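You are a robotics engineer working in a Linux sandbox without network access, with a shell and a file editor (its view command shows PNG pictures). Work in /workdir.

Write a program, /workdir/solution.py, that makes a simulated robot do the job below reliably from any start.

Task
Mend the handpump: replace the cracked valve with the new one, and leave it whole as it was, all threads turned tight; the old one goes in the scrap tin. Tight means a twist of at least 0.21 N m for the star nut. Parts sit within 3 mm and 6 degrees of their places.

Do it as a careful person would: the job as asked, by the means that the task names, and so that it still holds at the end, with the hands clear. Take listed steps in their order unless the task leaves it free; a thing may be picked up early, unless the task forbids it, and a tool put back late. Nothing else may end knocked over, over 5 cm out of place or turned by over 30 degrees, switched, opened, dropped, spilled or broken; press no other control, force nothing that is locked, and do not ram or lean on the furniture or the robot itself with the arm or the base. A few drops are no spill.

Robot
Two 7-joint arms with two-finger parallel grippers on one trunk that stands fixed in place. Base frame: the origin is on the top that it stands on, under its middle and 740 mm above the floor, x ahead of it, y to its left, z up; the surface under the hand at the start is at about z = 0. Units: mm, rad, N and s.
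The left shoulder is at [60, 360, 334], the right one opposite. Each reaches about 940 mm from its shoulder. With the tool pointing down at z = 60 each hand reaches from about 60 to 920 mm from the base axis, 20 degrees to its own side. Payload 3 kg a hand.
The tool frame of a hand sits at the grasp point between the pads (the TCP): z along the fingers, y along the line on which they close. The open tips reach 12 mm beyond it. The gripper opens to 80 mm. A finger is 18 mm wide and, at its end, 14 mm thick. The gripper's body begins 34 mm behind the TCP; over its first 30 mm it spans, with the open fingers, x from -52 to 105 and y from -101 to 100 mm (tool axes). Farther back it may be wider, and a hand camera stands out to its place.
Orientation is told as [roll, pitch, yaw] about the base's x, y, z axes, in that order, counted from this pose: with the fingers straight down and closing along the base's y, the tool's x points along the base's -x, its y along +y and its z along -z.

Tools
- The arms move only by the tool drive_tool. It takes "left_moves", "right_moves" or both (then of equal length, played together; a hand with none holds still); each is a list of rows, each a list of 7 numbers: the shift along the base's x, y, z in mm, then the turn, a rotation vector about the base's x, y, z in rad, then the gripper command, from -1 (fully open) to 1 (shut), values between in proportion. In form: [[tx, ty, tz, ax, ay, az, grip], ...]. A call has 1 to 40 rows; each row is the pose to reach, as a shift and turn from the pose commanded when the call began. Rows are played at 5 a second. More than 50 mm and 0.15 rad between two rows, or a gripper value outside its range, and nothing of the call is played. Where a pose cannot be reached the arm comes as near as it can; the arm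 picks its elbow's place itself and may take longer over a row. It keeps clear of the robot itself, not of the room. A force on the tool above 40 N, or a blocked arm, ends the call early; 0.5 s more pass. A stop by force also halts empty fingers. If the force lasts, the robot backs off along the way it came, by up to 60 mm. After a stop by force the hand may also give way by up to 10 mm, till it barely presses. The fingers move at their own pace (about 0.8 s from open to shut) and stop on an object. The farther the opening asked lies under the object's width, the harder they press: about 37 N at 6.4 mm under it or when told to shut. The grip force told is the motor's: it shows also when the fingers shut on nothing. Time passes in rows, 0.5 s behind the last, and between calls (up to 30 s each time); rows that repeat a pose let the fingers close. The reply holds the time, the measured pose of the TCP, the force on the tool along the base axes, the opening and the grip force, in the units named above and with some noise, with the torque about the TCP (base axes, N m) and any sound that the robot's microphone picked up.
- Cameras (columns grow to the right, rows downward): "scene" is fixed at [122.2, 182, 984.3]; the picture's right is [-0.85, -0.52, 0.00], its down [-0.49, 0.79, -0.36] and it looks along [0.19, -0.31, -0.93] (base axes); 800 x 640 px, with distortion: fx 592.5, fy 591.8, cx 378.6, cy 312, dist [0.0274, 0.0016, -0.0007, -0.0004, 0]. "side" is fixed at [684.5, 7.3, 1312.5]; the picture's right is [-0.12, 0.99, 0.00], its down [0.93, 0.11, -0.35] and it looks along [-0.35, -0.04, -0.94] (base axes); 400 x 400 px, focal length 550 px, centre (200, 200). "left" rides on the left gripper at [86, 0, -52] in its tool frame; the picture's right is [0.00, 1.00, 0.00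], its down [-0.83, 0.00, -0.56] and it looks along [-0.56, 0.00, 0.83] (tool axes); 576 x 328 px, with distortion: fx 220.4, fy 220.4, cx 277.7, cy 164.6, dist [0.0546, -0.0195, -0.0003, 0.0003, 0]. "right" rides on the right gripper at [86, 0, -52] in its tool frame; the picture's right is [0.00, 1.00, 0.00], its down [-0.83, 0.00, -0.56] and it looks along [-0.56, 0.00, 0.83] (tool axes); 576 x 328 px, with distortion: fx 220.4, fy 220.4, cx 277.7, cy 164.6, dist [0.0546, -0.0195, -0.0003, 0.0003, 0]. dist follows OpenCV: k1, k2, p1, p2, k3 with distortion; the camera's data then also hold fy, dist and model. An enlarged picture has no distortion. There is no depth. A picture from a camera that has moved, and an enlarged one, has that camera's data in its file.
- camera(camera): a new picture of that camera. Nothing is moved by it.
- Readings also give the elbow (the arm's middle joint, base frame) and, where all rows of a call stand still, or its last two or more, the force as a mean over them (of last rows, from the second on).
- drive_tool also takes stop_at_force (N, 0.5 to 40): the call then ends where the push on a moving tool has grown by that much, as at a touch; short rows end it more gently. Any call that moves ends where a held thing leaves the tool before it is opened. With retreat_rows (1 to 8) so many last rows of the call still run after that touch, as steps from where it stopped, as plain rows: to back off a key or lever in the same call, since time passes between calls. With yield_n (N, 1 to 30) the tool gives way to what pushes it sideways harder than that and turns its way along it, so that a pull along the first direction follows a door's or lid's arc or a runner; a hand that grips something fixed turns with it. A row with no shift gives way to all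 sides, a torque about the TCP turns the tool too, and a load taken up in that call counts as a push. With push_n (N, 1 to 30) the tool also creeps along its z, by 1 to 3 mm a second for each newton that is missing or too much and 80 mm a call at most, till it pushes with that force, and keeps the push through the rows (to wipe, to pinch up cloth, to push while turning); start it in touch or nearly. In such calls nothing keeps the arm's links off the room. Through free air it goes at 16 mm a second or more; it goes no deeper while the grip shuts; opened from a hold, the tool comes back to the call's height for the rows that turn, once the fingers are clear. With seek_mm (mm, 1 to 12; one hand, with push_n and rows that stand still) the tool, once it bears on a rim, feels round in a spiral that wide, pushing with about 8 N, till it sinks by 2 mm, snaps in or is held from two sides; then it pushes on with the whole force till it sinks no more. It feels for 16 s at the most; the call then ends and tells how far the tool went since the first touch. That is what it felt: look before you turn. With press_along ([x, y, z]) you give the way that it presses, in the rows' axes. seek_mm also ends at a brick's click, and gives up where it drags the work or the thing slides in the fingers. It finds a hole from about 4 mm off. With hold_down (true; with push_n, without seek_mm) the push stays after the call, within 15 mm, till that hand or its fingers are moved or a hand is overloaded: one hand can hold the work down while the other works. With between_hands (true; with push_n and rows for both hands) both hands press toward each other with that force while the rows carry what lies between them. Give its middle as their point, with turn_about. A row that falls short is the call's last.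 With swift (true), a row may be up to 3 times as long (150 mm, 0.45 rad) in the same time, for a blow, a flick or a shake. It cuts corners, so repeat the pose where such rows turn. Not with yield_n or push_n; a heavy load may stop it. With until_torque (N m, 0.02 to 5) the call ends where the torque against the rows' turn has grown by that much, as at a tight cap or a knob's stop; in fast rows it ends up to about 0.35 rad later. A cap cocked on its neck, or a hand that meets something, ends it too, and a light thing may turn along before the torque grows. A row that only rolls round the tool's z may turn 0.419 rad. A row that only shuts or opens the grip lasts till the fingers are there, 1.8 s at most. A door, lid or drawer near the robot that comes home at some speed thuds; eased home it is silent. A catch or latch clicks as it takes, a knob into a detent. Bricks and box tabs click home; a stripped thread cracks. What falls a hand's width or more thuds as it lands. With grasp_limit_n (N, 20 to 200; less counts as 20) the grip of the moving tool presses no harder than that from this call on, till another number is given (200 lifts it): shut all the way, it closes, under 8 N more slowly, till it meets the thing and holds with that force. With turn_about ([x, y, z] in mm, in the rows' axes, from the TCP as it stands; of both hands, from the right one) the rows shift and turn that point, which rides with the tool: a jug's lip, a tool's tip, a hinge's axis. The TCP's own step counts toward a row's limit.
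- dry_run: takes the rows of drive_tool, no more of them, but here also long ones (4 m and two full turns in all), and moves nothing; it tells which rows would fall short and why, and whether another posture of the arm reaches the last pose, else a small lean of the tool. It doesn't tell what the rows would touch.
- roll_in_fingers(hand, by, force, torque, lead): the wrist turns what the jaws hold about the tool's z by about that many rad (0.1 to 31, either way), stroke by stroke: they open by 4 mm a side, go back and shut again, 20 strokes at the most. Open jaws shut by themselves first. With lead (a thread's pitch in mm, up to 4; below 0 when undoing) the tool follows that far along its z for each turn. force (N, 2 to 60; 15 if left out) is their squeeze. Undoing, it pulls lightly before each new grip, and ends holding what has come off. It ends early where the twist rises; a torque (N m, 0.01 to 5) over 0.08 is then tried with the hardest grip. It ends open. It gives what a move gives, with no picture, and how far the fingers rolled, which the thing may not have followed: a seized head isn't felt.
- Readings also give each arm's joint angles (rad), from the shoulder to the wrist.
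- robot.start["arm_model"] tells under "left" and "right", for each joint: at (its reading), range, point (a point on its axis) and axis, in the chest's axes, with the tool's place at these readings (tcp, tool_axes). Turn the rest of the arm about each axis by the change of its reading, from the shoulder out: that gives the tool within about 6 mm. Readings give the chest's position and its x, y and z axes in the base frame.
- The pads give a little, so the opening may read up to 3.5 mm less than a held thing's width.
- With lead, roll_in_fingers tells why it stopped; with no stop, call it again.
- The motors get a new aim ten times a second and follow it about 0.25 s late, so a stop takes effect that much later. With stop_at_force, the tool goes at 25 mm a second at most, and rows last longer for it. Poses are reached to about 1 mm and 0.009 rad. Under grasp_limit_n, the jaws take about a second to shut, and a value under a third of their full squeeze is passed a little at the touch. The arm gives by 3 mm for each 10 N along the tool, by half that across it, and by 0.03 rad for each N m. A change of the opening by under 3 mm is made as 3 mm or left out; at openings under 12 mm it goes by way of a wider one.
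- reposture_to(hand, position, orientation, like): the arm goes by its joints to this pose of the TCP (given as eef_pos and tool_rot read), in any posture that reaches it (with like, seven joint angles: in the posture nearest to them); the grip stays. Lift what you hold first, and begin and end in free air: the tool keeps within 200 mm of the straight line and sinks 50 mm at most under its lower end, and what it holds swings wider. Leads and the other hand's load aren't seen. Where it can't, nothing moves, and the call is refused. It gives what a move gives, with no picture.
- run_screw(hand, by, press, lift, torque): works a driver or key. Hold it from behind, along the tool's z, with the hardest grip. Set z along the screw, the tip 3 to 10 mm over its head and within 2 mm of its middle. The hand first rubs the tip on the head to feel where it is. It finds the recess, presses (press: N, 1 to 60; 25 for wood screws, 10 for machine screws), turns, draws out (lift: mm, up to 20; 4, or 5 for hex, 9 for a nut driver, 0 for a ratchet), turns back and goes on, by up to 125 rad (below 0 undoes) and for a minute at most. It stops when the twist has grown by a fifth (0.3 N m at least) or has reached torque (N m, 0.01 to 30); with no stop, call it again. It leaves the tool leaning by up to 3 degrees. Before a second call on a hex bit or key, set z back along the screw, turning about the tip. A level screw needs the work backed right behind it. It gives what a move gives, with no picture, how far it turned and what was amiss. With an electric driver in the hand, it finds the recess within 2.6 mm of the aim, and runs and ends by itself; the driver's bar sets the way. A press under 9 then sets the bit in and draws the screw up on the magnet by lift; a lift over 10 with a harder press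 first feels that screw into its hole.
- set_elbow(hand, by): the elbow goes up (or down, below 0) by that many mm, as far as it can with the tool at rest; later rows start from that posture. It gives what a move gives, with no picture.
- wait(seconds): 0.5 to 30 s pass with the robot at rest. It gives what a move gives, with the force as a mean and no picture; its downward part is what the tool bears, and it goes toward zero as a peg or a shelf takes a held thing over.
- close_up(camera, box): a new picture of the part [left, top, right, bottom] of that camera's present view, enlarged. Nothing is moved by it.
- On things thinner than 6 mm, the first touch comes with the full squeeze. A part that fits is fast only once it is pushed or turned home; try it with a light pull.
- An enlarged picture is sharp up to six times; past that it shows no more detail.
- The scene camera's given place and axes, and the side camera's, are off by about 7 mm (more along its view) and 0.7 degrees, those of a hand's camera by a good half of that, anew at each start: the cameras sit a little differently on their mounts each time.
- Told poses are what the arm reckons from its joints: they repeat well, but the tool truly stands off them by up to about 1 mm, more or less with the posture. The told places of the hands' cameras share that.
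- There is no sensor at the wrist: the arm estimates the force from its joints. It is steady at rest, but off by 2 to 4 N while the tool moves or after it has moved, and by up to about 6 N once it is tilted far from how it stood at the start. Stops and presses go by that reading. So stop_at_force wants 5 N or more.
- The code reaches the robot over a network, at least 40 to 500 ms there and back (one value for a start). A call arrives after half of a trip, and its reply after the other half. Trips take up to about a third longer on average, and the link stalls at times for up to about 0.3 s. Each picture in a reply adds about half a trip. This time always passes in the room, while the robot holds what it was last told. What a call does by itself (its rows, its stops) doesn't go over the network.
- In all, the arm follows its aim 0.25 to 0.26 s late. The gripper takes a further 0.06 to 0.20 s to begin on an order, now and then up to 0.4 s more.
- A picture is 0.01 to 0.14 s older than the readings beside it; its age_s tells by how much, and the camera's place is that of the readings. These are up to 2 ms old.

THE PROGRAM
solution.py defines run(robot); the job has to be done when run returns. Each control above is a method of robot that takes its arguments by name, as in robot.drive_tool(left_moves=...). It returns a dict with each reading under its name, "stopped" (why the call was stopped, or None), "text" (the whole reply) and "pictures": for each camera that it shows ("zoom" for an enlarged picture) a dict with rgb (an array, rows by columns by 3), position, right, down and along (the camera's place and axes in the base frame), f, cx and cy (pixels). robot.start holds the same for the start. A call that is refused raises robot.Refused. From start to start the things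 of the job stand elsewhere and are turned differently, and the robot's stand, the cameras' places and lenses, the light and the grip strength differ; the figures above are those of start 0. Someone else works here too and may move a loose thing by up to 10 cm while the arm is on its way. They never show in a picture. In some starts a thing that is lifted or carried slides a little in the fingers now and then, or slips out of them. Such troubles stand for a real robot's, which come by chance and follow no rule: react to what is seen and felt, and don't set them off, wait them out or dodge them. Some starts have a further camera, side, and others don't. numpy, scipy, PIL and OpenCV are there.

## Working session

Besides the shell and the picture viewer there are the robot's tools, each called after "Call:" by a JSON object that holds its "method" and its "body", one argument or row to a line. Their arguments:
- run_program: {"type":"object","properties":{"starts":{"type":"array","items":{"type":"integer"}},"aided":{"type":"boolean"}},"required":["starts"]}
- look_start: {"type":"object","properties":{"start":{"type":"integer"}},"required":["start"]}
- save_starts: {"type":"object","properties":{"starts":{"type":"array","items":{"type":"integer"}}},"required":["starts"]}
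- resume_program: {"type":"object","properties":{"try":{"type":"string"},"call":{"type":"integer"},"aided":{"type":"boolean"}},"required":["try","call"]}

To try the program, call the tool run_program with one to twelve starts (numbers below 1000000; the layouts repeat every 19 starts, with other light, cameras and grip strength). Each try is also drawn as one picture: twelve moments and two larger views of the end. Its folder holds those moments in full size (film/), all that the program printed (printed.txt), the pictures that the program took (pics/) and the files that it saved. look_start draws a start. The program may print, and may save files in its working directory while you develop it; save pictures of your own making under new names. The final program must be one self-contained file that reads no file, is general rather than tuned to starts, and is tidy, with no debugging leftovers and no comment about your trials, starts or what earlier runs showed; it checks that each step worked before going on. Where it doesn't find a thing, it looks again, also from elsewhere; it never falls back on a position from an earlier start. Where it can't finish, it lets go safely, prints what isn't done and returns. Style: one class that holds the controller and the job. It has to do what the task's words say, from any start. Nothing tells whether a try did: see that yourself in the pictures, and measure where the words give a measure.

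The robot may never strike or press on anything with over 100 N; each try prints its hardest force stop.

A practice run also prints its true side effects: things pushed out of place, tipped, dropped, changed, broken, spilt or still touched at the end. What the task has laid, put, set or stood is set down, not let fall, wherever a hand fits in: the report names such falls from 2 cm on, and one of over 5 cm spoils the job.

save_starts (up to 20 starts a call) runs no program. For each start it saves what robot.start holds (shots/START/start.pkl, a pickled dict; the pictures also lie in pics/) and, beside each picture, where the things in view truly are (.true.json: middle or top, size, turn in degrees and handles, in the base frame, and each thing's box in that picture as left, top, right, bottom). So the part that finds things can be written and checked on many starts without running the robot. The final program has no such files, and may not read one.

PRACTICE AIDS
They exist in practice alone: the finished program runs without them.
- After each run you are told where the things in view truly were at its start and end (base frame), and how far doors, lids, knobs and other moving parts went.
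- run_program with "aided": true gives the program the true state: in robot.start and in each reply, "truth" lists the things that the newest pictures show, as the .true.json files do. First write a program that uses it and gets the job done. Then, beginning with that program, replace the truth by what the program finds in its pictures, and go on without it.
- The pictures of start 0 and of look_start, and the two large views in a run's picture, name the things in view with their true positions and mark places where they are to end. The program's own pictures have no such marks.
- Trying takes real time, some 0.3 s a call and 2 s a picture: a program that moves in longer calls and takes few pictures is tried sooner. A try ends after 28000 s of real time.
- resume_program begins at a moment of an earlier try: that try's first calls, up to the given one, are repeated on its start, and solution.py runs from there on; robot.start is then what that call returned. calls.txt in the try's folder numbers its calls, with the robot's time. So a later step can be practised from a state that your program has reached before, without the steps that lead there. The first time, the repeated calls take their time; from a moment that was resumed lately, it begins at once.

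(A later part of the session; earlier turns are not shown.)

```bash
cd /workdir/dev; sed -n 800,1170p core.py
```

```text
    def match(self, name, views, seeds, moves, keep=1, tries=120, pivot=None, settle=False):
        """The best few frames of a thing in weighed views: (evidence, share of the outline that agrees, frame)."""
        model = LOOKS[name]

        def score(at):
            at = grounded(model, at, moves) if settle else at
            value = sum(overlap(model, at, view)[0] / view["area"] for view in views)
            return value - (self.misfit(name, at) / 15 if settle and name in LOOSE else 0), at
        pivot = model["middle"] if pivot is None else pivot
        ranked = sorted(map(score, seeds), key=lambda pair: -pair[0])
        ranked = [climb(score, at, moves, pivot, tries // 3, self.rng) for _, at in ranked[:4 * keep]]
        ranked = [climb(score, at, moves / 2, pivot, tries, self.rng) for _, at in sorted(ranked, key=lambda pair: -pair[0])[:keep]]
        return sorted([(value, max(overlap(model, at, view)[1] for view in views), at)
                       for value, at in ranked], key=lambda item: -item[0])

    def misfit(self, name, at):
        """How far a part that stood so would float in the air or lie within other things."""
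        apart = distance(put(at, SKINS[name][::2]), self.things(name))
        return max(0, -apart - 2, min(apart - 3, lowest(SHAPES[name], at) - 1))

    def refine(self, name, views, at, moves, pivot=None):
        """The frame of a thing by its edges, and the share of them that the pictures bear out."""
        model = LOOKS[name]
        pivot, views = put(at, model["middle"] if pivot is None else pivot), [(view, self.blockers(name, view)) for view in views]
        x, share = fit_edges(lambda x: [(model, nudge(at, x @ moves, pivot), *view) for view in views], len(moves), (3, 2, 1.5, 1, 1))
        return nudge(at, x @ moves, pivot), share

    def levelled(self, name, at):
        """The frame stood upright, and on the table or the valve's seat, where it is so within the pictures' error."""
        model = SHAPES[name]
        seated = (name.endswith("valve") and slant(at) < 0.15
                  and np.linalg.norm((at - self.home(name))[:3, 3] / [4, 4, 8]) < 1)
        if seated or slant(at) * model["size"] < 2.5:
            at = frame(middle(model, at) - turn(heading(at)) @ model["middle"], turn(heading(at)))
            at[2, 3] = SEAT_Z if seated else at[2, 3] * (at[2, 3] > 2.5)
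        return at

    def confirm(self, name, views):
        """Looks for a thing close to its known place and notes where it is; False if it is not there."""
        at, size = self.where[name], SHAPES[name]["size"]
        if not views:
            return False
        on_table, on_seat = (slant(at) < 1e-3 and abs(at[2, 3] - height) < 1e-3 for height in (0, SEAT_Z))
        spin, weighed, fits = 2 / size * (name in ("barrel", "tin")), self.weighed(name, views, at), []
        if on_table or on_seat:
            coarse, fine = standing(4, spin), standing(3, spin)
        else:
            coarse, fine = tumbling(1.5, 1 / size), tumbling(2, 1.5 / size)
        for doubt, seed in ((0, at), (0.12, spun(at, np.pi)))[:1 + (name == "barrel")]:
            value, agree, matched = self.match(name, weighed, [seed], coarse)[0]
            merit = np.log(max(value, 0.01)) - doubt
            fits += [(*self.refine(name, views, start, fine), agree, merit) for start in (seed, matched)]
        at, share, agree, _ = max(fits, key=lambda fit: fit[1] + fit[3])
        if name in LOOSE and not on_seat and share < (0.55 if name == "barrel" else 0.8) and agree > 0:
            other, better = self.exact_place(name, views, at)
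            if better > max(0.68, share + 0.1):
                at, share, agree = other, better, 1
        in_view = self.shows(views[-1], name, at)
        gone = in_view and self.refine(name, views[-1:], at, fine)[1] < 0.4
        if gone or share < (0.4 if agree > 0.2 or name == "tin" else 0.8):
            return False
        if name.endswith("nut") and in_view and len(views) > 1 and abs(at[2, 2]) > 0.98 and lowest(NUT, at) < 3.5:
            at = self.flat_nut(name, views, middle(NUT, at))
        self.where[name] = self.levelled(name, at)
        return True

    def flat_nut(self, name, views, point):
        """The frame of a nut that lies flat on the table: upright, unless its collar shows on top."""
        seeds = [grounded(NUT, frame(point, turn(0, tilt)), standing(3)) for tilt in (0, np.pi)]
        (upright, plain), (inverted, collar) = (self.refine(name, views, seed, standing(3)) for seed in seeds)
        return inverted if collar > plain + 0.07 else upright

    def rough_places(self, name, views):
        """The frames in which whole pictures may show a thing, the likeliest first."""
        model, loose = LOOKS[name], name in LOOSE
        moves = tumbling(model["size"] / 5, 0.25) if loose else standing(model["size"] / 4, 0.2)
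        if name == "leaflet":
            groups = [[frame([x, y, 0], turn(yaw)) for x in range(300, 650, 50) for y in range(-400, 401, 50)]
                      for yaw in (-0.5, 0, 0.5)]
        else:
            weighed = [weigh(view, model, self.blockers(name, view)) for view in views]
            groups = [attitudes(model, point, loose) for rise in (0, 50)[:1 + loose]
                      for point in peaks(model, weighed, int(model["middle"][2]) + rise, 4)]
        keep, places = 4 if name == "barrel" else 1, []
        found = [self.match(name, self.weighed(name, views, seeds[0]), seeds, moves, keep, settle=True)[0] for seeds in groups]
        for _, agree, at in sorted(found, key=lambda item: -item[0]):
            point = middle(model, at)
            if (agree > 0.2 and (np.abs(point - WORKSPACE[0]) < WORKSPACE[1]).all()
                    and all(np.linalg.norm(point - middle(model, other)) > model["size"] for other in places)):
                places.append(at)
        return places

    def exact_place(self, name, views, rough):
        """The frame of a thing from enlarged pictures, and the share of its edges that they bear out."""
        model, size, loose = LOOKS[name], SHAPES[name]["size"], name in LOOSE
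        moves = tumbling(size / 7, 0.2) if loose else standing(size / 7, 0.15)
        found, weighed = [(-np.inf, 0, rough)], self.weighed(name, views, rough)
        for _ in range(2):
            best = max(found, key=lambda item: item[0])[2]
            seeds = attitudes(model, middle(model, best), loose)
            found += self.match(name, weighed, [best] + seeds, moves, keep=3, tries=40 * len(moves), settle=True)
        best = max(found, key=lambda item: item[0])[2]
        if loose:
            for side in (1, -1):
                flat = [at for at in seeds if side * at[2, 2] > 0.99]
                found += self.match(name, weighed, flat, moves[[0, 1, 2, 5]], settle=True)
        if name == "barrel":
            for spin in range(45, 360, 45):
                found += self.match(name, weighed, [spun(best, rad(spin))], moves / 2, settle=True)
        top = max(value for value, *_ in found)
        moves = tumbling(3, 2 / size) if loose else standing(4, 0.05)
        fits = [(*self.refine(name, views, at, moves), value / max(top, 0.01)) for value, _, at in found[1:]]
        at, share, _ = max(fits, key=lambda fit: fit[1] + fit[2] + 0.04 * (slant(fit[0]) < 0.1))
        return self.levelled(name, at), max(share, np.mean([self.refine(name, [view], at, standing(3))[1] for view in views]))

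    def lookouts(self):
        """Gives the hands' pictures from where they are, then moves the free ones from one high pose to the next."""
        yield [self.view(hand) for hand in SIDE]
        for post in LOOKOUTS:
            hands = [hand for hand in SIDE if hand not in self.load
                     and np.abs(self.pose[hand] - high_pose(hand, *post)).max() > 3 and self.go(hand, high_pose(hand, *post))]
            if hands:
                yield [self.view(hand) for hand in hands]

    def find(self, *names):
        """Looks for things all over the table, from further places till each is well seen."""
        whole, close, doubtful = [], {name: [] for name in names}, {}
        for views in self.lookouts():
            whole = whole[-2:] + views
            for name in (name for name in names if name not in self.where):
                fits = []
                for rough in self.rough_places(name, whole)[:3]:
                    at, share = self.inspect(name, rough, [view["hand"] for view in views], close[name])
                    if share > (0.68 if name in LOOSE else 0.3):
                        self.where[name] = at
                        break
                    if share > 0.45:
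                        fits.append((share, at))
                if fits:
                    doubtful[name] = max(fits, key=lambda fit: fit[0])[1]
            if all(name in self.where for name in names):
                return
        self.where = {**doubtful, **self.where}
        for name in names:
            if name not in self.where and name != "leaflet":
                raise RuntimeError("the %s cannot be found" % name)

    def inspect(self, name, rough, hands, close):
        """Adds enlarged pictures of a rough place to the close ones; returns the frame in them and its share."""
        if name == "leaflet":
            return rough, 1.0
        close += [view for hand in hands for view in self.close_views(hand, name, rough)]
        clear = {tuple(view["told"][:3, 3].round(-1)): view for view in close if self.shows(view, name, rough)}
        if not clear:
            return rough, 0.0
        at, share = self.exact_place(name, list(clear.values())[-4:], rough)
        return at, share if len(clear) > 1 or slant(at) == at[2, 3] == 0 else min(share, 0.5)

    def shows(self, view, name, at):
        """Whether a good part of a thing is within the view and not behind others."""
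        points = put(at, SHAPES[name]["points"][::3])
        pixels = project(view, points)
        inside = ((pixels > 0) & (pixels < view["lab"].shape[1::-1])).all(1)
        return np.mean(inside & ~hidden(points, view["eye"][:3, 3], self.blockers(name, view))) > 0.4

    def survey(self):
        """Raises the hands, learns how their cameras sit, and finds the things of the job."""
        for hand in SIDE:
            self.move(hand, self.pose[hand] + UP * max(0, 345 - self.pose[hand][2]), gap=80)
            self.travel(hand, high_pose(hand, *LOOKOUTS[0]))
        self.usual = {hand: {key: list(self.now[hand + reading]) for key, reading in (
            ("position", "_eef_pos"), ("orientation", "_tool_rot"), ("like", "_joint angles"))} for hand in SIDE}
        self.overview = [self.view(hand) for hand in SIDE]
        for view in self.overview:
            self.calibrate(view["hand"], [view])
        self.find("pump", "leaflet")
        self.note_pump(self.where.pop("pump"))
        self.find("tin", "new valve")

    def note_pump(self, at):
        self.where["base"] = self.where["bench"] = at
        for name in ("barrel", *self.threaded):
            self.where[name] = self.home(name)

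    def home(self, name):
        """A part's place in the whole pump."""
        if name.endswith("nut"):
            side = SIDE[name.split()[0]] * np.sign(self.where["base"][1, 1])
            return self.where["base"] @ frame([0, STUD_Y * side, NUT_Z])
        return self.where["base"] @ frame([0, 0, BARREL_Z if name == "barrel" else SEAT_Z])

    def check_load(self, hand, swung=0.0):
        """Measures how the held part sits in the fingers, where it may have slid or swung."""
        name, held, width = self.load[hand]
        views = self.close_views(hand, name, tool_frame(self.pose[hand]) @ held) or [self.view(hand)]
        axes = turn(self.pose[hand][3], 0, self.pose[hand][5])
        self.load[hand] = name, self.fit_load(name, held, views, axes, swung), width

    def fit_load(self, name, held, views, axes, swung):
        """A held part's frame in the tool. A slide is likelier than a swing, and that than any other change."""
        tool, (ahead, across, up), size = views[0]["tool"], axes.T, SHAPES[name]["size"]
        at, pivot, fits = tool @ held, put(np.linalg.inv(held), PAD), []
        slides = np.pad([3 * up, size / 100 * ahead, 0.4 * across], ((0, 0), (0, 3)))
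        swings = np.pad([0.06 * across, 0.04 * at[:3, 2] * (name == "barrel"), 0.01 * ahead], ((0, 0), (3, 0)))
        angles, weighed = np.linspace(0, swung, 1 + int(abs(swung) / 0.15)), self.weighed(name, views, at)
        for doubt, moves, angles in ((0, slides, [0]), (0.05, np.vstack([slides, swings]), angles),
                                     (0.1, tumbling(size / 12, 0.15), [*angles, -0.4, 0.4])):
            if doubt < 0.1 or max(fit[0] for fit in fits) < 0.6:
                seeds = [nudge(at, np.array([*-slide * size * up, *angle * across]), put(tool, PAD))
                         for slide in (0, 0.1, 0.2, 0.35) for angle in angles]
                for start in (at, self.match(name, weighed, seeds, moves, tries=40 * len(moves), pivot=pivot)[0][2]):
                    found, share = self.refine(name, views, start, moves, pivot)
                    fits.append((share - doubt, found))
        share, at = max(fits, key=lambda fit: fit[0])
        return np.linalg.inv(tool) @ at if share > 0.3 else held

    # ------------------------------------------------------------ picking and placing

    def is_bare(self, points):
        """Whether the first pictures show nothing but table at the points."""
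        tones = [sample(view["tone"], project(view, points[None]), 9)[0] for view in self.overview]
        return np.any([(np.abs(tone) < [0.1, 0.12, 0.9]).all(1) for tone in tones], axis=0).mean() > 0.95

    def elbow_room(self, name, at):
        """How far a part that stands there is from the other things, less what it needs."""
        points = put(at, SKINS[name][::3])
        least = distance(points, self.things(name)) - 40
        need = 185 if name == "barrel" else 115
        for other in ("base", "tin", "new valve", "old valve", "barrel"):
            if other != name and other in self.where:
                least = min(least, np.linalg.norm(at[:2, 3] - self.where[other][:2, 3]) - max(need, 150 * (other == "barrel")))
        return least

    def spots(self, name, start):
        """Free places on the table for a part, the best first: near, in the open, and with nothing on the way."""
        found, model, base = [], SHAPES[name], self.where["base"]
        low, foot = self.things(name, "base", "barrel", "robot"), model["solids"][0]["points"][::4] * [1, 1, 0] @ base[:3, :3].T
        for x, y in itertools.product(range(150, 511, 20), range(-440, 441, 20)):
            at = frame([x, y, 0], base[:3, :3])
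            if self.elbow_room(name, at) > 0 and self.is_bare(np.vstack([
                    ring(share * (model["size"] + 25), 0, x, y, 12) for share in (0.3, 0.65, 1)])):
                line = np.linspace([*start[:2], 12], [x, y, 12], 10)
                apart = np.linalg.norm(line[:, :2] - base[:2, 3], axis=1)
                crossing = 2.5 * (distance((line[2:, None] + foot).reshape(-1, 3), low) < 12) + 6 * (apart.min() < min(apart[0] - 8, 130))
                astray = max(0, -y * SIDE.get(name.split()[0], 0) - 100) / 20
                found.append((np.hypot(x - start[0], y - start[1]) / 100 + max(0, 300 - x) / 60 + crossing + astray, at))
        spots = []
        for cost, at in sorted(found, key=lambda item: item[0]):
            if all(np.linalg.norm(at[:2, 3] - other[:2, 3]) > 50 for _, other in spots):
                spots.append((cost, at))
        return spots

    def target(self, name, goal):
        if goal == "tin":
            return self.where["tin"] @ frame([0, 0, TIN_FLOOR])
        return self.home(name) @ frame([0, 0, THREAD * name.endswith("nut")])

    def has_arrived(self, name, goal):
        at = self.where[name]
        if goal == "aside":
            return slant(at) < 0.05 and at[2, 3] < 3 and self.elbow_room(name, at) > -20
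        off = np.linalg.inv(self.where["tin"] if goal == "tin" else self.home(name)) @ at
        if goal == "tin":
            return (np.abs(middle(SHAPES[name], off)) < [40, 25, 24]).all()
        return np.linalg.norm(off[:3, 3]) < 2.6 and slant(off) < 0.07 and (name != "barrel" or abs(heading(off)) < 0.07)

    def swing(self, hand):
        """The yaws between which a hand turns its nut, clockwise end first."""
        inner = wrap(2 * heading(self.where["base"])) / 2 - SIDE[hand] * rad(91)
        return sorted([inner, inner - SIDE[hand] * STROKE])

    def leanings(self, name, held, start, goal):
        """(cost, tilt, roll) to put down a held part: upright, so that it falls upright, or lying as it was taken."""
        upright, barrel = upright_tilt(held), name == "barrel"
        if goal == "tin":
            options = [(0, upright, 0), (0, wrap(upright + np.pi), 0)]
        elif goal == "pump":
            options = [(0, upright, 0)] if abs(upright) < (0.3 if barrel else 0.65) else []
        else:
            shorts = (0, 0.12, 0.24) if barrel else np.arange(0, 3, 0.12)
            options = [(8 * short + 12 * np.searchsorted(SHAPES[name]["tips"], short), upright - np.sign(upright) * short, 0)
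                       for short in shorts if short == 0 or abs(upright) - short > 0.55]
            if slant(tool_frame(start) @ held) > 0.6:
                options.append((15 if barrel else 50, *start[4:]))
        return [option for option in options if abs(option[1]) < 1.4]

    def placing_yaws(self, hand, name, goal, at, stood, tilt):
        """The yaws at which a hand may set down a part that would stand so at a yaw of 0."""
        if name == "barrel" and (goal == "pump" or abs(tilt) < 0.2 > slant(stood)):
            return heading(at) - heading(stood) + np.arange(-2, 3, 2 if goal == "pump" else 1) * np.pi
        if name.endswith("nut") and goal == "pump":
            return self.swing(hand)[1:] if name.startswith(hand) and abs(tilt - NUT_TILT) < 0.2 else []
        return -SIDE[hand] * rad(np.arange(-150, 256, 30 if goal == "aside" else 15))

    def end_grip(self, name, at):
        """(strain, hand, pose) of the easiest grip that takes a lying part from its top end."""
        point, tilt = (put(at, [0, 0, 120]), 0.7) if name == "barrel" else ([*at[:2, 3], 18], 0.55)
        poses = [pad_pose(point, np.arctan2(at[1, 2], at[0, 2]) + k * np.pi, tilt if k % 2 else -tilt)
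                 for k in range(-2, 3) if k % 2 or at[2, 2] > -0.15 or name != "barrel"]
        return min(((self.strain(hand, pose), hand, pose) for hand in SIDE for pose in poses), key=lambda grip: grip[0])

    def placings(self, hand, name, held, width, start, goal, spots):
        """Ways to put down a part that is held at the start pose: (cost, its frame, the hand's pose), best first."""
        model, things, options, gap = SHAPES[name], self.things(name), [], clear_gap(name, width)
        for extra, tilt, roll in self.leanings(name, held, start, goal):
            foot = self.target(name, goal)[:3, 3] if goal == "pump" else np.zeros(3)
            level, group = holding_pose(model, held, foot, 0, tilt, roll), []
            stood = tool_frame(level) @ held
            if self.crowding(hand, level, gap, []) == np.inf:
                continue
            for cost, at in spots if goal == "aside" else [(0, self.target(name, goal))]:
                for yaw in self.placing_yaws(hand, name, goal, at, stood, tilt):
                    pose = np.array([*at[:3, 3] + turn(yaw) @ (level[:3] - foot), yaw, tilt, roll])
                    effort = self.strain(hand, pose) + (1 if name == "barrel" else 0.4) * abs(yaw - start[3])
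                    if goal == "aside" and slant(stood) > model["tips"][0] and effort < np.inf:
                        effort += 2 * self.end_grip(name, tool_frame(pose) @ held)[0] + 2 * self.rng.random()
                    group.append((extra + cost + effort, at, pose))
            options += sorted(group, key=lambda option: option[0])[:60]

        def tightness(at, pose):
            laid = tool_frame(pose) @ held
            apart = distance(put(laid, SKINS[name]), things) if goal == "aside" else FAR
            grips = [(hand, pose)] + ([self.end_grip(name, laid)[1:]] if goal == "aside" and slant(laid) > model["tips"][0] else [])
            return sum(self.crowding(*grip, gap, things) for grip in grips) + (FAR - apart) / 20 if apart > 15 else np.inf
        return cheapest(options, tightness)

    def grasps(self, name, goal):
        """Ways to take a part, best first: (cost, hand, pose, height, width, the best poses to put it at the goal)."""
        at, model, options, sequels = self.where[name], SHAPES[name], [], {}
        spots = self.spots(name, middle(model, at))[:16] if goal == "aside" else None
        tilts = [(0, tilt) for tilt in (np.arange(-60, 61, 7.5) if slant(at) > 0.1 else (0, 12.5, 25))]
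        if slant(at) < 0.1 and name != "barrel":
            tilts += [(2.5, tilt) for tilt in (36, 50, -25, -36, -50)]
        for (rank, (height, width)), (yaw, roll), (cost, tilt) in itertools.product(enumerate(model["grips"]), jaw_lines(at), tilts):
            pose = pad_pose(put(at, [0, 0, height]), yaw, rad(tilt), roll)
            cost += 1.5 * min(rank, 2) + 8 * abs(turn(yaw, 0, roll)[:, 1] @ at[:3, 0]) * (name == "barrel")
            options += [(cost + self.strain(hand, pose), hand, pose, height, width, []) for hand in SIDE]

        def further_cost(hand, pose, height, width, ends):
            held = np.linalg.inv(tool_frame(pose)) @ at
            if distance(jaw_sweep(width), [(model, held)]) < 2.5 or distance(PALM, [(model, held)]) < 6:
                return np.inf
            cost = self.crowding(hand, pose, min(80, width + 22), self.things(name))
            if cost == np.inf:
                return cost
            key = (hand, height, round(pose[3]), round(upright_tilt(held) / 0.13), round(2 * held[1, 0]) * (name == "barrel"))
            if key not in sequels:
                sequels[key] = list(itertools.islice(self.placings(hand, name, held, width, pose, goal, spots), 4))
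            ends += [end for total, _, end in sequels[key] if total < sequels[key][0][0] + 3]
            return cost + (sequels[key][0][0] if ends else np.inf)
        return cheapest(options, further_cost)

    def can_go_on(self, hand, way, pose, ends):
        """Whether the arm, having gone the way to the pose, can go on to one of the end poses."""
        return any(IN_REACH in self.dry_run(hand, way + [pose, pose + 100 * UP, end + 80 * UP, end]) for end in ends)

    def pick(self, name, goal):
        """Takes a part and lifts it, after two looks at it; returns without it if it is not where it was."""
        at, above = self.where[name], 70 if name == "barrel" else 110
        plans = (itertools.islice(self.grasps(name, plan), 150) for plan in dict.fromkeys((goal, "aside")))
        for _, hand, pose, height, width, ends in itertools.chain.from_iterable(plans):
            self.make_way_for(hand)
            way = self.route(hand, backed(pose, above), [pose])
            if way and (slant(at) < 0.3 or self.can_go_on(hand, way, pose, ends)):
                break
        else:
            self.push_out(name)
            raise RuntimeError("no hand could take the %s where it lay" % name)
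        self.travel(hand, backed(pose, above), way)
        views = []
        for length in (above, 40):
```

```bash
cd /workdir/dev; sed -n 1170,1530p core.py
```

```text
        for length in (above, 40):
            self.arrive(hand, backed(pose, length), gap=min(80, width + 22))
            views += self.close_views(hand, name, self.where[name])
            if not self.confirm(name, views):
                self.move(hand, backed(pose, above))
                del self.where[name]
                return
            new = self.where[name]
            shift = put(new, [0, 0, height]) - put(at, [0, 0, height])
            if np.linalg.norm(shift) > 8 or new[:3, 2] @ at[:3, 2] < 0.98 or new[:3, 0] @ at[:3, 0] < 0.8:
                return
            spin = wrap(heading(new) - heading(at)) if name == "barrel" and slant(at) < 0.1 else 0
            pose, at = pose + [*shift, spin, 0, 0], new
        del self.where[name]
        self.arrive(hand, backed(pose, 35), pose, gently=True)
        if abs(self.grip(hand, 0) - width + 1) > (4 if slant(at) < 0.1 else 9):
            raise RuntimeError("the jaws did not shut on the " + name)
        self.load[hand] = name, gripped(pose, at, height), width
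        rise = 44 if slant(at) < 0.1 else 30 + 0.9 * SHAPES[name]["size"]
        if not self.move(hand, pose + rise * UP, step=6, rest=2):
            del self.load[hand]
            raise RuntimeError("the %s does not lift" % name)
        self.check_load(hand, pose[4] - upright_tilt(self.load[hand][1]) if name == "barrel" else 0)

    def best_push(self, hand, name, at):
        """(cost, hand, opening, first pose, last pose) of the roomiest push of a part toward the open, with one finger."""
        points, things = put(at, SKINS[name][::2]), self.things(name)
        centre, top = middle(SHAPES[name], at) * [1, 1, 0], points[:, 2].max()

        def stroke(x):
            way, side, height, finger, *angles = x
            local = (points[points[:, 2] > height - 6] - centre) @ turn(way)
            point = centre + turn(way) @ [local[:, 0].min() - 17, side * local[:, 1].max(), height]
            first = pad_pose(point + finger * turn(*angles)[:, 1], *angles)
            return max(4, 2 * abs(finger) - 14), first, first + [*55 * turn(way)[:, 0], 0, 0, 0]

        def cost(x):
            (gap, first, last), way = stroke(x), turn(x[0])[:, 0]
            poses = [*np.linspace(last, first, 4), *(backed(pose, length) for pose in (first, last) for length in (20, 45, 70))]
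            tips = finger_points(gap)
            room = min(self.room(poses, PALM, things), self.room(poses, tips, things) + 2,
                       self.room(poses[3:5], tips, [(SHAPES[name], at)]) + 3, self.wrist_room(hand, [first, last]) - WRIST + 6)
            passage = distance(np.vstack([points + length * way for length in (12, 20, 28, 35)]), things)
            return (20 * max(0, 4 - room, -3 * passage) + max(0, 10 - room) + 5 * abs(x[1])
                    + min(50, self.strain(hand, first)) - self.elbow_room(name, frame(70 * way) @ at) / 3)
        bounds = [(-4, 4), (-0.7, 0.7), (7, max(8, top - 4)), (-47, 47), sorted(SIDE[hand] * rad([140, -230])), (-0.9, 0.7), (-0.35, 0.35)]
        best = differential_evolution(cost, bounds, maxiter=40, popsize=15, tol=0, seed=self.rng, polish=False)
        return best.fun, hand, *stroke(best.x)

    def push_out(self, name):
        """Pushes a part away from what hems it in."""
        for cost, hand, gap, first, last in sorted(self.best_push(hand, name, self.where[name]) for hand in SIDE):
            self.make_way_for(hand)
            way = cost < 70 and self.route(hand, backed(first, 70), [first, last])
            if way:
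                self.travel(hand, backed(first, 70), way)
                self.grip(hand, gap)
                self.arrive(hand, first, gently=True)
                end = last if self.move(hand, last, **GENTLY) else first
                self.arrive(hand, end, backed(end, 70), gently=True)
                break
        del self.where[name]

    def place(self, hand, goal):
        """Carries the held part to the goal, or aside if it cannot go there as it is held, and sets it down."""
        name, held, width = self.load[hand]
        model, way = SHAPES[name], None
        self.make_way_for(hand)
        for goal in dict.fromkeys((goal, "aside")):
            spots = self.spots(name, self.pose[hand]) if goal == "aside" else None
            above = {"aside": 24, "tin": 60, "pump": 26 if name.endswith("nut") else 44}[goal]
            for _, at, pose in self.placings(hand, name, held, width, self.pose[hand], goal, spots):
                way = self.route(hand, pose + above * UP, [pose])
                if way:
                    break
            if way:
                break
        else:
            raise RuntimeError("there is no way to put down the " + name)
        self.travel(hand, pose + above * UP, way)
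        if goal == "tin":
            if not self.confirm("tin", [self.view(hand)]):
                del self.where["tin"]
                return
            at = self.target(name, goal)
            if np.linalg.norm(at[:2, 3] - pose[:2]) > 25:
                return
        for attempt in range(3):
            pose = self.line_up(hand, at, pose, above, goal == "pump")
            high = self.touch_down(hand, pose)
            if goal == "pump" and high > 2.8 and (attempt or name.endswith("nut")):
                high = self.feel_in(hand, pose)
            if -3.5 < high < 2.8 or goal != "pump" and high < 9 + model["size"] / 5:
                break
            self.move(hand, self.pose[hand] + 16 * UP, pose + above * UP, step=8)
        else:
            self.refusals[name] = True
            raise RuntimeError("the %s does not go down into its place" % name)
        if name.endswith("nut") and goal == "pump":
            self.catch_thread(hand)
        else:
            self.let_go(hand)

    def line_up(self, hand, at, pose, above, exact):
        """Looks at the load and brings it right over its place; returns the pose that sets it down."""
        for _ in range(3):
            before = upright_tilt(self.load[hand][1])
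            self.check_load(hand)
            name, held, _ = self.load[hand]
            swing = wrap(upright_tilt(held) - before)
            if abs(swing) > 0.2:
                raise RuntimeError("the %s has swung in the fingers" % name)
            yaw, tilt, roll = pose[3:] + [0, swing, 0]
            if name == "barrel" and exact:
                yaw += wrap(heading(at) - heading(tool_frame([0, 0, 0, yaw, tilt]) @ held))
            pose = holding_pose(SHAPES[name], held, at[:3, 3], yaw, tilt, roll)
            moved = np.abs((pose + above * UP - self.pose[hand]) * [1, 1, 0.3, 60, 60, 60]).max()
            self.move(hand, pose + above * UP, step=8, rest=1)
            if moved < 2 or not exact:
                break
        return pose

    def feel_in(self, hand, pose):
        """Feels round for the hole with a part that bears on a rim; returns its height above the pose, if it is over it."""
        self.play(hand, [(self.pose[hand], 0)] * 2, push_n=8, seek_mm=4, press_along=[0, 0, -1])
        self.take_reading(hand)
        off = self.pose[hand] - pose
        return off[2] if np.hypot(*off[:2]) < 6 else FAR

    def let_go(self, hand):
        """Opens the hand, draws it off, and looks whether the part stands as it was put."""
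        name, held, width = self.load.pop(hand)
        at = tool_frame(self.pose[hand]) @ held
        self.grip(hand, clear_gap(name, width))
        self.where[name], views = self.levelled(name, at), []
        for length in (45, 50):
            self.move(hand, backed(self.pose[hand], length), rest=1, **GENTLY)
            views += self.close_views(hand, name, at)
        if not self.confirm(name, views):
            del self.where[name]
        self.unwind(hand)

    def recover(self, trouble=None):
        """Looks how the loads sit now; opens and raises each hand that holds nothing and is low."""
        if trouble:
            print("Trouble: %s." % trouble)
        for hand in SIDE:
            self.mishaps.append((hand, self.pose[hand]))
            if hand in self.load:
                self.check_load(hand)
            elif self.pose[hand][2] < 300:
                self.grip(hand, min(80, max(self.gap(hand) + 12, 45)))
                for _ in range(3):
                    if self.room([backed(self.pose[hand], 40)], PALM) > 3:
                        self.move(hand, backed(self.pose[hand], 40), **GENTLY)
                self.unwind(hand)

    def bring(self, name, goal):
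        """Gets a part aside, into the tin or onto the pump, whatever becomes of it on the way."""
        self.refusals, self.mishaps = {}, []
        for _ in range(36):
            hand = next((hand for hand, load in self.load.items() if load[0] == name), None)
            try:
                missing = [other for other in ("tin", name)[:1 if hand else 2] if other not in self.where]
                if missing:
                    self.find(*missing)
                elif hand:
                    self.place(hand, "aside" if self.refusals.pop(name, False) else goal)
                elif name in self.threaded or self.has_arrived(name, goal):
                    return
                else:
                    self.pick(name, goal)
            except (RuntimeError, self.robot.Refused) as trouble:
                self.recover(trouble)
        raise RuntimeError("the %s could not be put in its place" % name)

    # ------------------------------------------------------------ the nuts

    def nut_pose(self, hand, rise, yaw):
        """The pose that holds a nut that stands so far up its stud."""
        return pad_pose(put(self.home(hand + " nut"), [0, 0, NUT["grips"][0][0] + rise]), yaw, NUT_TILT)

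    def stroke(self, hand, rise, start, end, squeeze=0):
        """Steps that let go of the nut at the end yaw, swing back, take it and turn it to there."""
        arc = [self.nut_pose(hand, rise, yaw) for yaw in np.linspace(start, end, 4)]
        return [(pose, SLACK) for pose in arc[::-1] + arc[:1]] + [(pose, squeeze) for pose in arc + arc[-1:]]

    def work(self, hand, steps):
        """Plays strokes. After a stop it lets go and returns gently to their last pose."""
        if self.play(hand, steps, swift=True):
            return True
        self.grip(hand, 42)
        self.move(hand, steps[-1][0], step=5)
        return False

    def is_fast(self, hand):
        """Whether the held nut resists a light pull."""
        pose = self.pose[hand]
        self.move(hand, pose + 2.8 * UP, rest=2)
        fast = self.tool(hand)[2, 3] - pose[2] < 1.7 or self.now[hand + "_wrist_force"][2] < -4.5
        if fast:
            self.move(hand, pose)
        return fast

    def sight_nut(self, hand):
        """Comes down to above a nut, with looks at the pump that set the camera and the arm's reckoning right."""
        name, views = hand + " nut", [view for view in self.overview if view["hand"] == hand]
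        over = self.nut_pose(hand, 160, np.mean(self.swing(hand)))
        self.grip(hand, 60)
        for pose in (over + [0, 0, 0, SIDE[hand] * 0.8, -NUT_TILT, 0], over + [0, 0, 0, -SIDE[hand] * 0.5, -NUT_TILT, 0], over - 115 * UP):
            if self.go(hand, pose):
                self.move(hand, pose)
                views += [self.view(hand)] + [view for view in [self.view(hand, middle(NUT, self.home(name)), 45)] if view]
                seen = self.calibrate(hand, views, self.where["base"])
                if len(self.threaded) == 2:
                    self.note_pump(frame([*seen[:2, 3], 0], seen[:3, :3]))
                shift = (self.home(name) - seen @ np.linalg.inv(self.where["base"]) @ self.home(name))[:3, 3]
                self.shift[hand] += shift
                self.take_reading(hand, frame(shift) @ self.aim[hand])
                for view in views:
                    view["tool"], view["eye"] = frame(shift) @ view["tool"], frame(shift) @ view["eye"]

    def undo(self, hand):
        """Turns a nut off its stud and ends holding it."""
        name, (clockwise, anticlockwise) = hand + " nut", self.swing(hand)
        self.make_way_for(hand)
        self.sight_nut(hand)
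        self.travel(hand, self.nut_pose(hand, 40, (clockwise + anticlockwise) / 2))
        self.arrive(hand, self.nut_pose(hand, 25, clockwise), self.nut_pose(hand, 0, clockwise), gap=46, gently=True)
        if abs(self.grip(hand, 0) - 30) > 3:
            raise RuntimeError("the jaws did not shut on the " + name)
        self.move(hand, *[self.nut_pose(hand, 0, yaw) for yaw in np.linspace(clockwise, anticlockwise, 7)[1:]])
        done = 1
        while self.gap(hand) > 35 or self.is_fast(hand):
            if done > 2 * STROKES:
                raise RuntimeError("the %s does not come off" % name)
            count = int(np.clip(STROKES - 2 - done, 1, 4))
            self.work(hand, [step for k in range(done + 1, done + count + 1)
                             for step in self.stroke(hand, THREAD * min(1, k / STROKES), clockwise, anticlockwise)])
            done += count
        self.threaded.remove(name)
        del self.where[name]
        pose = self.nut_pose(hand, THREAD, anticlockwise)
        self.load[hand] = name, np.linalg.inv(tool_frame(pose)) @ self.target(name, "pump"), 31
        try:
            self.move(hand, pose + 14 * UP, step=4)
            self.move(hand, self.nut_pose(hand, 30, (clockwise + anticlockwise) / 2) + [0, 18 * SIDE[hand], 0, 0, 0, 0], step=15)
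        except RuntimeError as trouble:
            self.recover(trouble)

    def catch_thread(self, hand):
        """Turns the nut that bears on its stud, under a light push, till it resists a pull."""
        name, (clockwise, anticlockwise) = self.load.pop(hand)[0], self.swing(hand)
        centre = self.home(name)[:3, 3]
        self.grip(hand, LIGHT)
        pose = self.pose[hand] - 1.5 * UP
        arc = [np.array([*(centre + turn(angle) @ (pose[:3] - centre)), pose[3] + angle, *pose[4:]]) for angle in np.linspace(0, -STROKE, 7)]
        self.move(hand, *arc, arc[-1] + 1.5 * UP)
        for _ in range(10):
            if self.gap(hand) < 35 and self.is_fast(hand):
                self.threaded.add(name)
                self.where[name] = self.target(name, "pump")
                return
            self.move(hand, self.nut_pose(hand, THREAD, clockwise), step=2)
            steps = self.stroke(hand, THREAD, anticlockwise, clockwise, LIGHT)
            self.work(hand, steps[:6] + [(pose - 1.5 * UP, gap) for pose, gap in steps[5:]] + steps[-1:])
            if self.now[hand + "_finger_force"] < 5 and self.gap(hand) < 35:
                raise RuntimeError("the %s has fallen off its stud" % name)
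        self.load[hand] = name, np.linalg.inv(tool_frame(self.pose[hand])) @ self.target(name, "pump"), 31
        self.refusals[name] = True
        self.move(hand, self.pose[hand] + 20 * UP, step=4)
        raise RuntimeError("the %s does not catch its thread" % name)

    def twist(self, hand):
        return -float(self.tool(hand)[:3, 2] @ self.now[hand + "_wrist_torque"]) / np.cos(NUT_TILT)

    def tighten(self, hand):
        """Runs a started nut down with a light grip, then turns it by small steps till it is tight."""
        name, (clockwise, anticlockwise) = hand + " nut", self.swing(hand)
        self.grip(hand, SLACK)
        self.move(hand, self.nut_pose(hand, THREAD, clockwise), step=3)
        for done in range(1, STROKES - 4, 4):
            self.work(hand, [step for k in range(done + 1, done + 5)
                             for step in self.stroke(hand, THREAD * (1 - k / STROKES), anticlockwise, clockwise, LIGHT)])
        twists = [0.0]
        for _ in range(24):
            self.work(hand, self.stroke(hand, 0, anticlockwise, clockwise)[:5])
            for yaw in np.linspace(anticlockwise, clockwise, 5)[1:]:
                self.grip(hand, 0)
                self.move(hand, self.nut_pose(hand, 0, yaw), rest=1)
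                held = self.twist(hand)
                self.grip(hand, SLACK)
                twists.append(held - self.twist(hand))
                if min(twists[-2:]) > TIGHT and np.mean(twists[-2:]) > TIGHT + TWIST_ERROR:
                    return self.leave_nut(hand)
        raise RuntimeError("the %s does not come tight" % name)

    def leave_nut(self, hand):
        """Draws the hand off a tight nut and looks whether that is down on the flange."""
        name, yaw = hand + " nut", np.mean(self.swing(hand))
        self.grip(hand, 46)
        self.move(hand, self.nut_pose(hand, 0, yaw), self.nut_pose(hand, 40, yaw), step=12, rest=1)
        at = self.where[name] = self.home(name)
        views, lift = self.close_views(hand, name, at), 3 * UP[None]
        at, share = self.refine(name, views, self.match(name, self.weighed(name, views, at), [at], lift)[0][2], lift)
        if share > 0.4 and at[2, 3] > NUT_Z + 2:
            raise RuntimeError("the %s is tight before it is down" % name)

    # ------------------------------------------------------------ the job

    def steps(self):
        yield "finding the things", self.survey
        for hand in SIDE:
            yield "undoing the %s nut" % hand, lambda hand=hand: self.undo(hand)
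            yield "laying the %s nut aside" % hand, lambda hand=hand: self.bring(hand + " nut", "aside")
        yield "lifting off the barrel", lambda: self.bring("barrel", "aside")
        yield "putting the cracked valve in the tin", self.scrap_valve
        yield "seating the new valve", lambda: self.bring("new valve", "pump")
        yield "putting the barrel back", lambda: self.bring("barrel", "pump")
        for hand in SIDE:
            yield "starting the %s nut" % hand, lambda hand=hand: self.bring(hand + " nut", "pump")
            yield "tightening the %s nut" % hand, lambda hand=hand: self.tighten(hand)

    def scrap_valve(self):
        self.where["old valve"] = self.home("old valve")
        self.bring("old valve", "tin")

    def mend(self):
        steps = list(self.steps())
        try:
            while steps:
                steps[0][1]()
                print("Done: %s." % steps.pop(0)[0])
        except (RuntimeError, self.robot.Refused) as trouble:
            print("Stopped: %s. Not done: %s." % (trouble, "; ".join(text for text, _ in steps)))
        self.clear_away()

    def clear_away(self):
        """Sets down what is still held and takes the hands out of the way."""
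        for action in (self.lay_aside, self.lay_down_here, lambda hand: self.recover(), self.stand_by):
            for hand in SIDE:
                try:
                    action(hand)
                except (RuntimeError, self.robot.Refused) as trouble:
                    print("While clearing away: %s." % trouble)

    def lay_aside(self, hand):
        if hand in self.load:
            self.place(hand, "aside")

    def lay_down_here(self, hand):
        if hand in self.load:
            self.move(hand, self.pose[hand] * (1 - UP), step=5, stop_at_force=10)
            self.let_go(hand)


def run(robot):
    Mender(robot).mend()
```

```bash
cd /workdir/dev; cat tail.py; cat s_drop.py; cat rs.py; cat seg.sh; ls ../runs | tail -20
```

```text
# ================================================================ practice only
import pickle, time, traceback, copy
TRUE = {"barrel": "pump barrel", "old valve": "cracked valve", "new valve": "new valve", "left nut": "star nut",
        "right nut": "star nut", "tin": "scrap tin", "pump": "pump barrel", "base": "pump barrel", "leaflet": "leaflet"}


def brief(at):
    return "%s h%.1f s%.1f" % (at[:3, 3].round(1).tolist(), np.degrees(heading(at)), np.degrees(slant(at)))


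class Spy:
    def __init__(self, robot):
        self.r, self.start, self.Refused, self.t, self.cpu = robot, robot.start, robot.Refused, 0, time.process_time()
        self.n = 0

    def __getattr__(self, name):
        def call(**kw):
            cpu = time.process_time() - self.cpu
            if cpu > 2.5:
                print("   cpu %.1f" % cpu)
            out = getattr(self.r, name)(**kw)
            self.n += 1
            self.last = out
            self.t, self.cpu = out.get("time", self.t), time.process_time()
            if name == "reposture_to":
                print("   #%d REPOSTURE" % self.n, kw["hand"], out["stopped"], out[kw["hand"] + "_eef_pos"])
            if name == "dry_run" and "every row is in reach" not in out["text"]:
                print("   dry:", out["text"][:60], "...", out["text"][-90:].replace("\n", " "))
            if name != "dry_run" and (out.get("stopped") or "sound" in out.get("text", "").lower() or "seek_mm" in kw):
                hand = "left" if "left_moves" in kw else "right"
                print("   #%d t%.0f %s stop: %s | F %s | %s" % (self.n, self.t, hand, (out.get("stopped") or "")[:90].replace("the force on the tool changed by as much as was asked", "touch")[:75], out.get(hand + "_wrist_force"),
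                      [l for l in out["text"].split("\n") if "sound" in l.lower() or "seek" in l.lower() or "felt" in l.lower()]))
            return out
        return call


class Dev(Mender):
    def __init__(self, robot):
        self.pics, self.cases, self.shares = [], [], []
        super().__init__(Spy(robot))

    def say(self, *text):
        print("#%d t%.0f" % (self.robot.n, self.robot.t), *text)

    def view(self, hand, point=None, radius=0.0):
        view = super().view(hand, point, radius)
        if view:
            view["id"] = len(self.pics)
            self.pics.append(dict(hand=hand, pic=self.robot.last["pictures"][hand if point is None else "zoom"], tool=view["tool"],
                                  gap=self.gap(hand), load=view["load"], truth=self.robot.last.get("truth", []), call=self.robot.n))
        return view

    def case(self, kind, views, **more):
        self.cases.append(copy.deepcopy(dict(kind=kind, views=[v["id"] for v in views], where=self.where, load=self.load,
                                             mount=self.mount, shift=self.shift, threaded=self.threaded, pose=self.pose, call=self.robot.n, **more)))
        return self.cases[-1]

    def error(self, name, at):
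        seen = [t for p in self.pics[-3:] for t in p["truth"] if t["name"] == TRUE[name]]
        if not seen or name == "leaflet":
            return ""
        model = SHAPES["barrel" if name in ("pump", "base") else name]
        centre = put(at, model["middle"] * [0, 0, 1] + ([-20.5, 0, 0] if model is BARREL else 0) + np.array([0, 0, 54 * (name in ("pump", "base"))]))
        seen = [t for t in self.pics[-1]["truth"] if t["name"] == TRUE[name]] or seen
        t = min(seen, key=lambda t: np.linalg.norm(centre - t["centre"]))
        return "err %s true yaw %s tilt %s" % ((centre - t["centre"]).round(1).tolist(), t.get("yaw"), t.get("tilt"))

    def calibrate(self, hand, views, pump=None):
        case = self.case("calibrate", views, hand=hand, pump=pump)
        at = case["out"] = super().calibrate(hand, views, pump)
        self.say("calibrate", hand, (np.linalg.inv(CAMERA) @ self.mount[hand])[:3, 3].round(1), np.degrees(cv2.Rodrigues((np.linalg.inv(CAMERA) @ self.mount[hand])[:3, :3])[0].ravel()).round(2), "shift", self.shift[hand].round(1),
                 *([brief(at), self.error("pump", at)] if pump is not None else []))
        return at

    def rough_places(self, name, views):
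        case = self.case("rough", views, name=name)
        found = case["out"] = super().rough_places(name, views)
        self.say("rough", name, [brief(at) for at in found[:2]])
        return found

    def exact_place(self, name, views, rough):
        case = self.case("exact", views, name=name, rough=rough)
        at, share = case["out"] = super().exact_place(name, views, rough)
        self.say("exact", name, len(views), brief(at), "share %.2f" % share, self.error(name, at))
        return at, share

    def refine(self, *args, **kw):
        at, share = super().refine(*args, **kw)
        self.shares.append(round(float(share), 2))
        return at, share

    def confirm(self, name, views):
        case = self.case("confirm", views, name=name)
        self.shares = []
        ok = super().confirm(name, views)
        case["out"] = ok, self.where[name]
        self.say("confirm", name, ok, brief(self.where[name]), self.shares, self.error(name, self.where[name]))
        return ok

    def check_load(self, hand, *args, **kw):
        case, n, before = self.case("load", [], hand=hand, args=args), len(self.pics), self.load[hand][1]
        self.shares = []
        out = super().check_load(hand, *args, **kw)
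        case["views"], case["out"] = list(range(n, len(self.pics))), self.load[hand][1]
        name, held, _ = self.load[hand]
        tool = tool_frame(self.pose[hand])
        self.say("load", name, brief(tool @ held), "moved", ((tool @ held)[:3, 3] - (tool @ before)[:3, 3]).round(1), self.shares, self.error(name, tool @ held))
        return out

    def travel(self, hand, goal, way=None):
        self.say("travel", hand, goal[:3].round(), np.degrees(goal[3:]).round(), "via", [p[:3].round().tolist() for p in (way or [])[:-1]])
        return super().travel(hand, goal, way)

    def unwind(self, hand):
        j = np.array(self.now[hand + "_joint angles"])
        if j[5] < 0.15 or np.abs(j[[0, 2, 4]]).max() > 2.5:
            self.say("unwind", hand, j.round(1), self.pose[hand][:3].round())
        return super().unwind(hand)

    def touch_down(self, hand, pose):
        high = super().touch_down(hand, pose)
        self.say("touch_down high %.1f" % high, self.now[hand + "_wrist_force"])
        return high

    def feel_in(self, hand, pose):
        high = super().feel_in(hand, pose)
        self.say("feel_in high %.1f" % high, (self.pose[hand] - pose)[:2].round(1), self.now["text"][:300])
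        return high

    def is_fast(self, hand):
        fast = super().is_fast(hand)
        print("fast" if fast else "FREE", end=" ")
        return fast

    def twist(self, hand):
        value = super().twist(hand)
        print("%.2f" % value, end=" " if self.gap(hand) < 35 else " | ")
        return value

    def dump(self):
        pickle.dump(dict(pics=self.pics, cases=self.cases, table=self.table_tone, mount=self.mount), open("rec.pkl", "wb"))


def script(job):
    job.mend()

#SCRIPT

def run(robot):
    job = Dev(robot)
    try:
        script(job)
    except Exception:
        print("FAILED", traceback.format_exc())
    finally:
        job.say("end")
        job.dump()
        print("\n" * 3000)
class Dev(Dev):
    drops = {}

    def travel(self, hand, goal, way=None):
        name = self.load[hand][0] if hand in self.load else None
        if not self.drops.get(name):
            return super().travel(hand, goal, way)
        share, way = self.drops[name].pop(), way or self.route(hand, goal)
        path = trace([self.pose[hand], *way], 25, 0.135)
        k = max(0, min(int(share * len(path)), len(path) - 3))
        width = self.load.pop(hand)[2]
        self.say("DROP", name, hand, path[k][:3].round(), "to", goal[:3].round())
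        self.play(hand, [(p, 0) for p in path[:k]] + [(p, width + 8) for p in path[k:k + 4]])
        self.robot.wait(seconds=1.5)
        raise RuntimeError("dropped")

    def twist(self, hand):
        print("\n  TW", hand, "gap %.1f" % self.gap(hand), "yaw %.1f/%.1f" % (np.degrees(self.now[hand + "_tool_rot"][2]), np.degrees(self.pose[hand][3])),
              self.now[hand + "_wrist_torque"], self.now[hand + "_wrist_force"], self.now[hand + "_finger_force"], end=" ")
        return super().twist(hand)

    def loosen(self, hand):
        cw, acw = self.swing(hand)
        self.make_way_for(hand)
        self.travel(hand, self.nut_pose(hand, 40, cw))
        self.move(hand, self.nut_pose(hand, 0, cw), gap=46, step=5, rest=2)
        print("LOOSEN", hand)
        self.twist(hand)
        self.grip(hand, 0)
        self.twist(hand)
        for a in np.cumsum([2] * 6 + [4] * 6):
            self.move(hand, self.nut_pose(hand, 0, cw + rad(a)), rest=2)
            self.twist(hand)
        self.grip(hand, 46)
        self.twist(hand)
        self.move(hand, self.nut_pose(hand, 40, cw), step=10)


def script(job):
    rng = np.random.default_rng(int(abs(job.now["left_eef_pos"][0] * 10)))
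    steps = list(job.steps())

    def attempt(text, act):
        n = job.robot.n
        try:
            act()
            print("Done: %s. (%d calls)" % (text, job.robot.n - n))
            return True
        except RuntimeError as trouble:
            print("Stopped: %s: %s" % (text, trouble))

    def barrel(goal):
        job.drops["barrel"] = [rng.uniform(0.05, 0.6) if goal == "aside" else rng.uniform(0.1, 0.9)]
        job.bring("barrel", goal)
    plan = steps[:8] + [("barrel back", lambda: barrel("pump")), ("barrel aside", lambda: barrel("aside")), ("barrel back", lambda: barrel("pump"))] + steps[9:]
    for text, act in plan:
        if not attempt(text, act):
            break
    else:
        for hand in SIDE:
            job.loosen(hand)
    job.clear_away()
# rs.py RUN CALL script.py : practice build that goes on from a recorded moment
import sys,pickle,base64
run,call,script=sys.argv[1],int(sys.argv[2]),sys.argv[3]
d=pickle.load(open(f'/workdir/runs/{run}/rec.pkl','rb'))
c=[c for c in d['cases'] if c['call']<=call][-1]
st={k:c[k] for k in('where','load','mount','shift','pose','threaded')}; st['table_tone']=d['table']
txt='STATE = %r\n'%base64.b64encode(pickle.dumps(st)).decode()+'''
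def restore(job):
    import base64
    for k, v in pickle.loads(base64.b64decode(STATE)).items():
        setattr(job, k, v)
    job.overview = [job.view(hand) for hand in SIDE]
    job.opening = {hand: 0 if job.gap(hand) < 35 else job.gap(hand) for hand in SIDE}
'''+open(script).read()
open('/workdir/solution.py','w').write(open('core.py').read()+open('tail.py').read().replace('#SCRIPT',txt))
#!/bin/bash
# seg.sh RUN from to [width]
awk -v a=$2 -v b=$3 '{ if (match($0,/#[0-9]+/)) { n=substr($0,RSTART+1,RLENGTH-1)+0 }; if (n>=a && n<=b && length($0)>0) print }' /workdir/runs/$1/printed.txt | sed 's/np.float64//g; s/  */ /g' | cut -c1-${4:-190}
031_start3009
031_start3010
031_start3011
031_start3012
031_start3013
032_start2002
032_start2003
032_start2004
032_start2006
032_start2007
032_start2008
032_start2009
032_start2014
032_start2015
032_start2017
032_start2019
032_start2020
033_start2015
034_start2015
035_start2015
```

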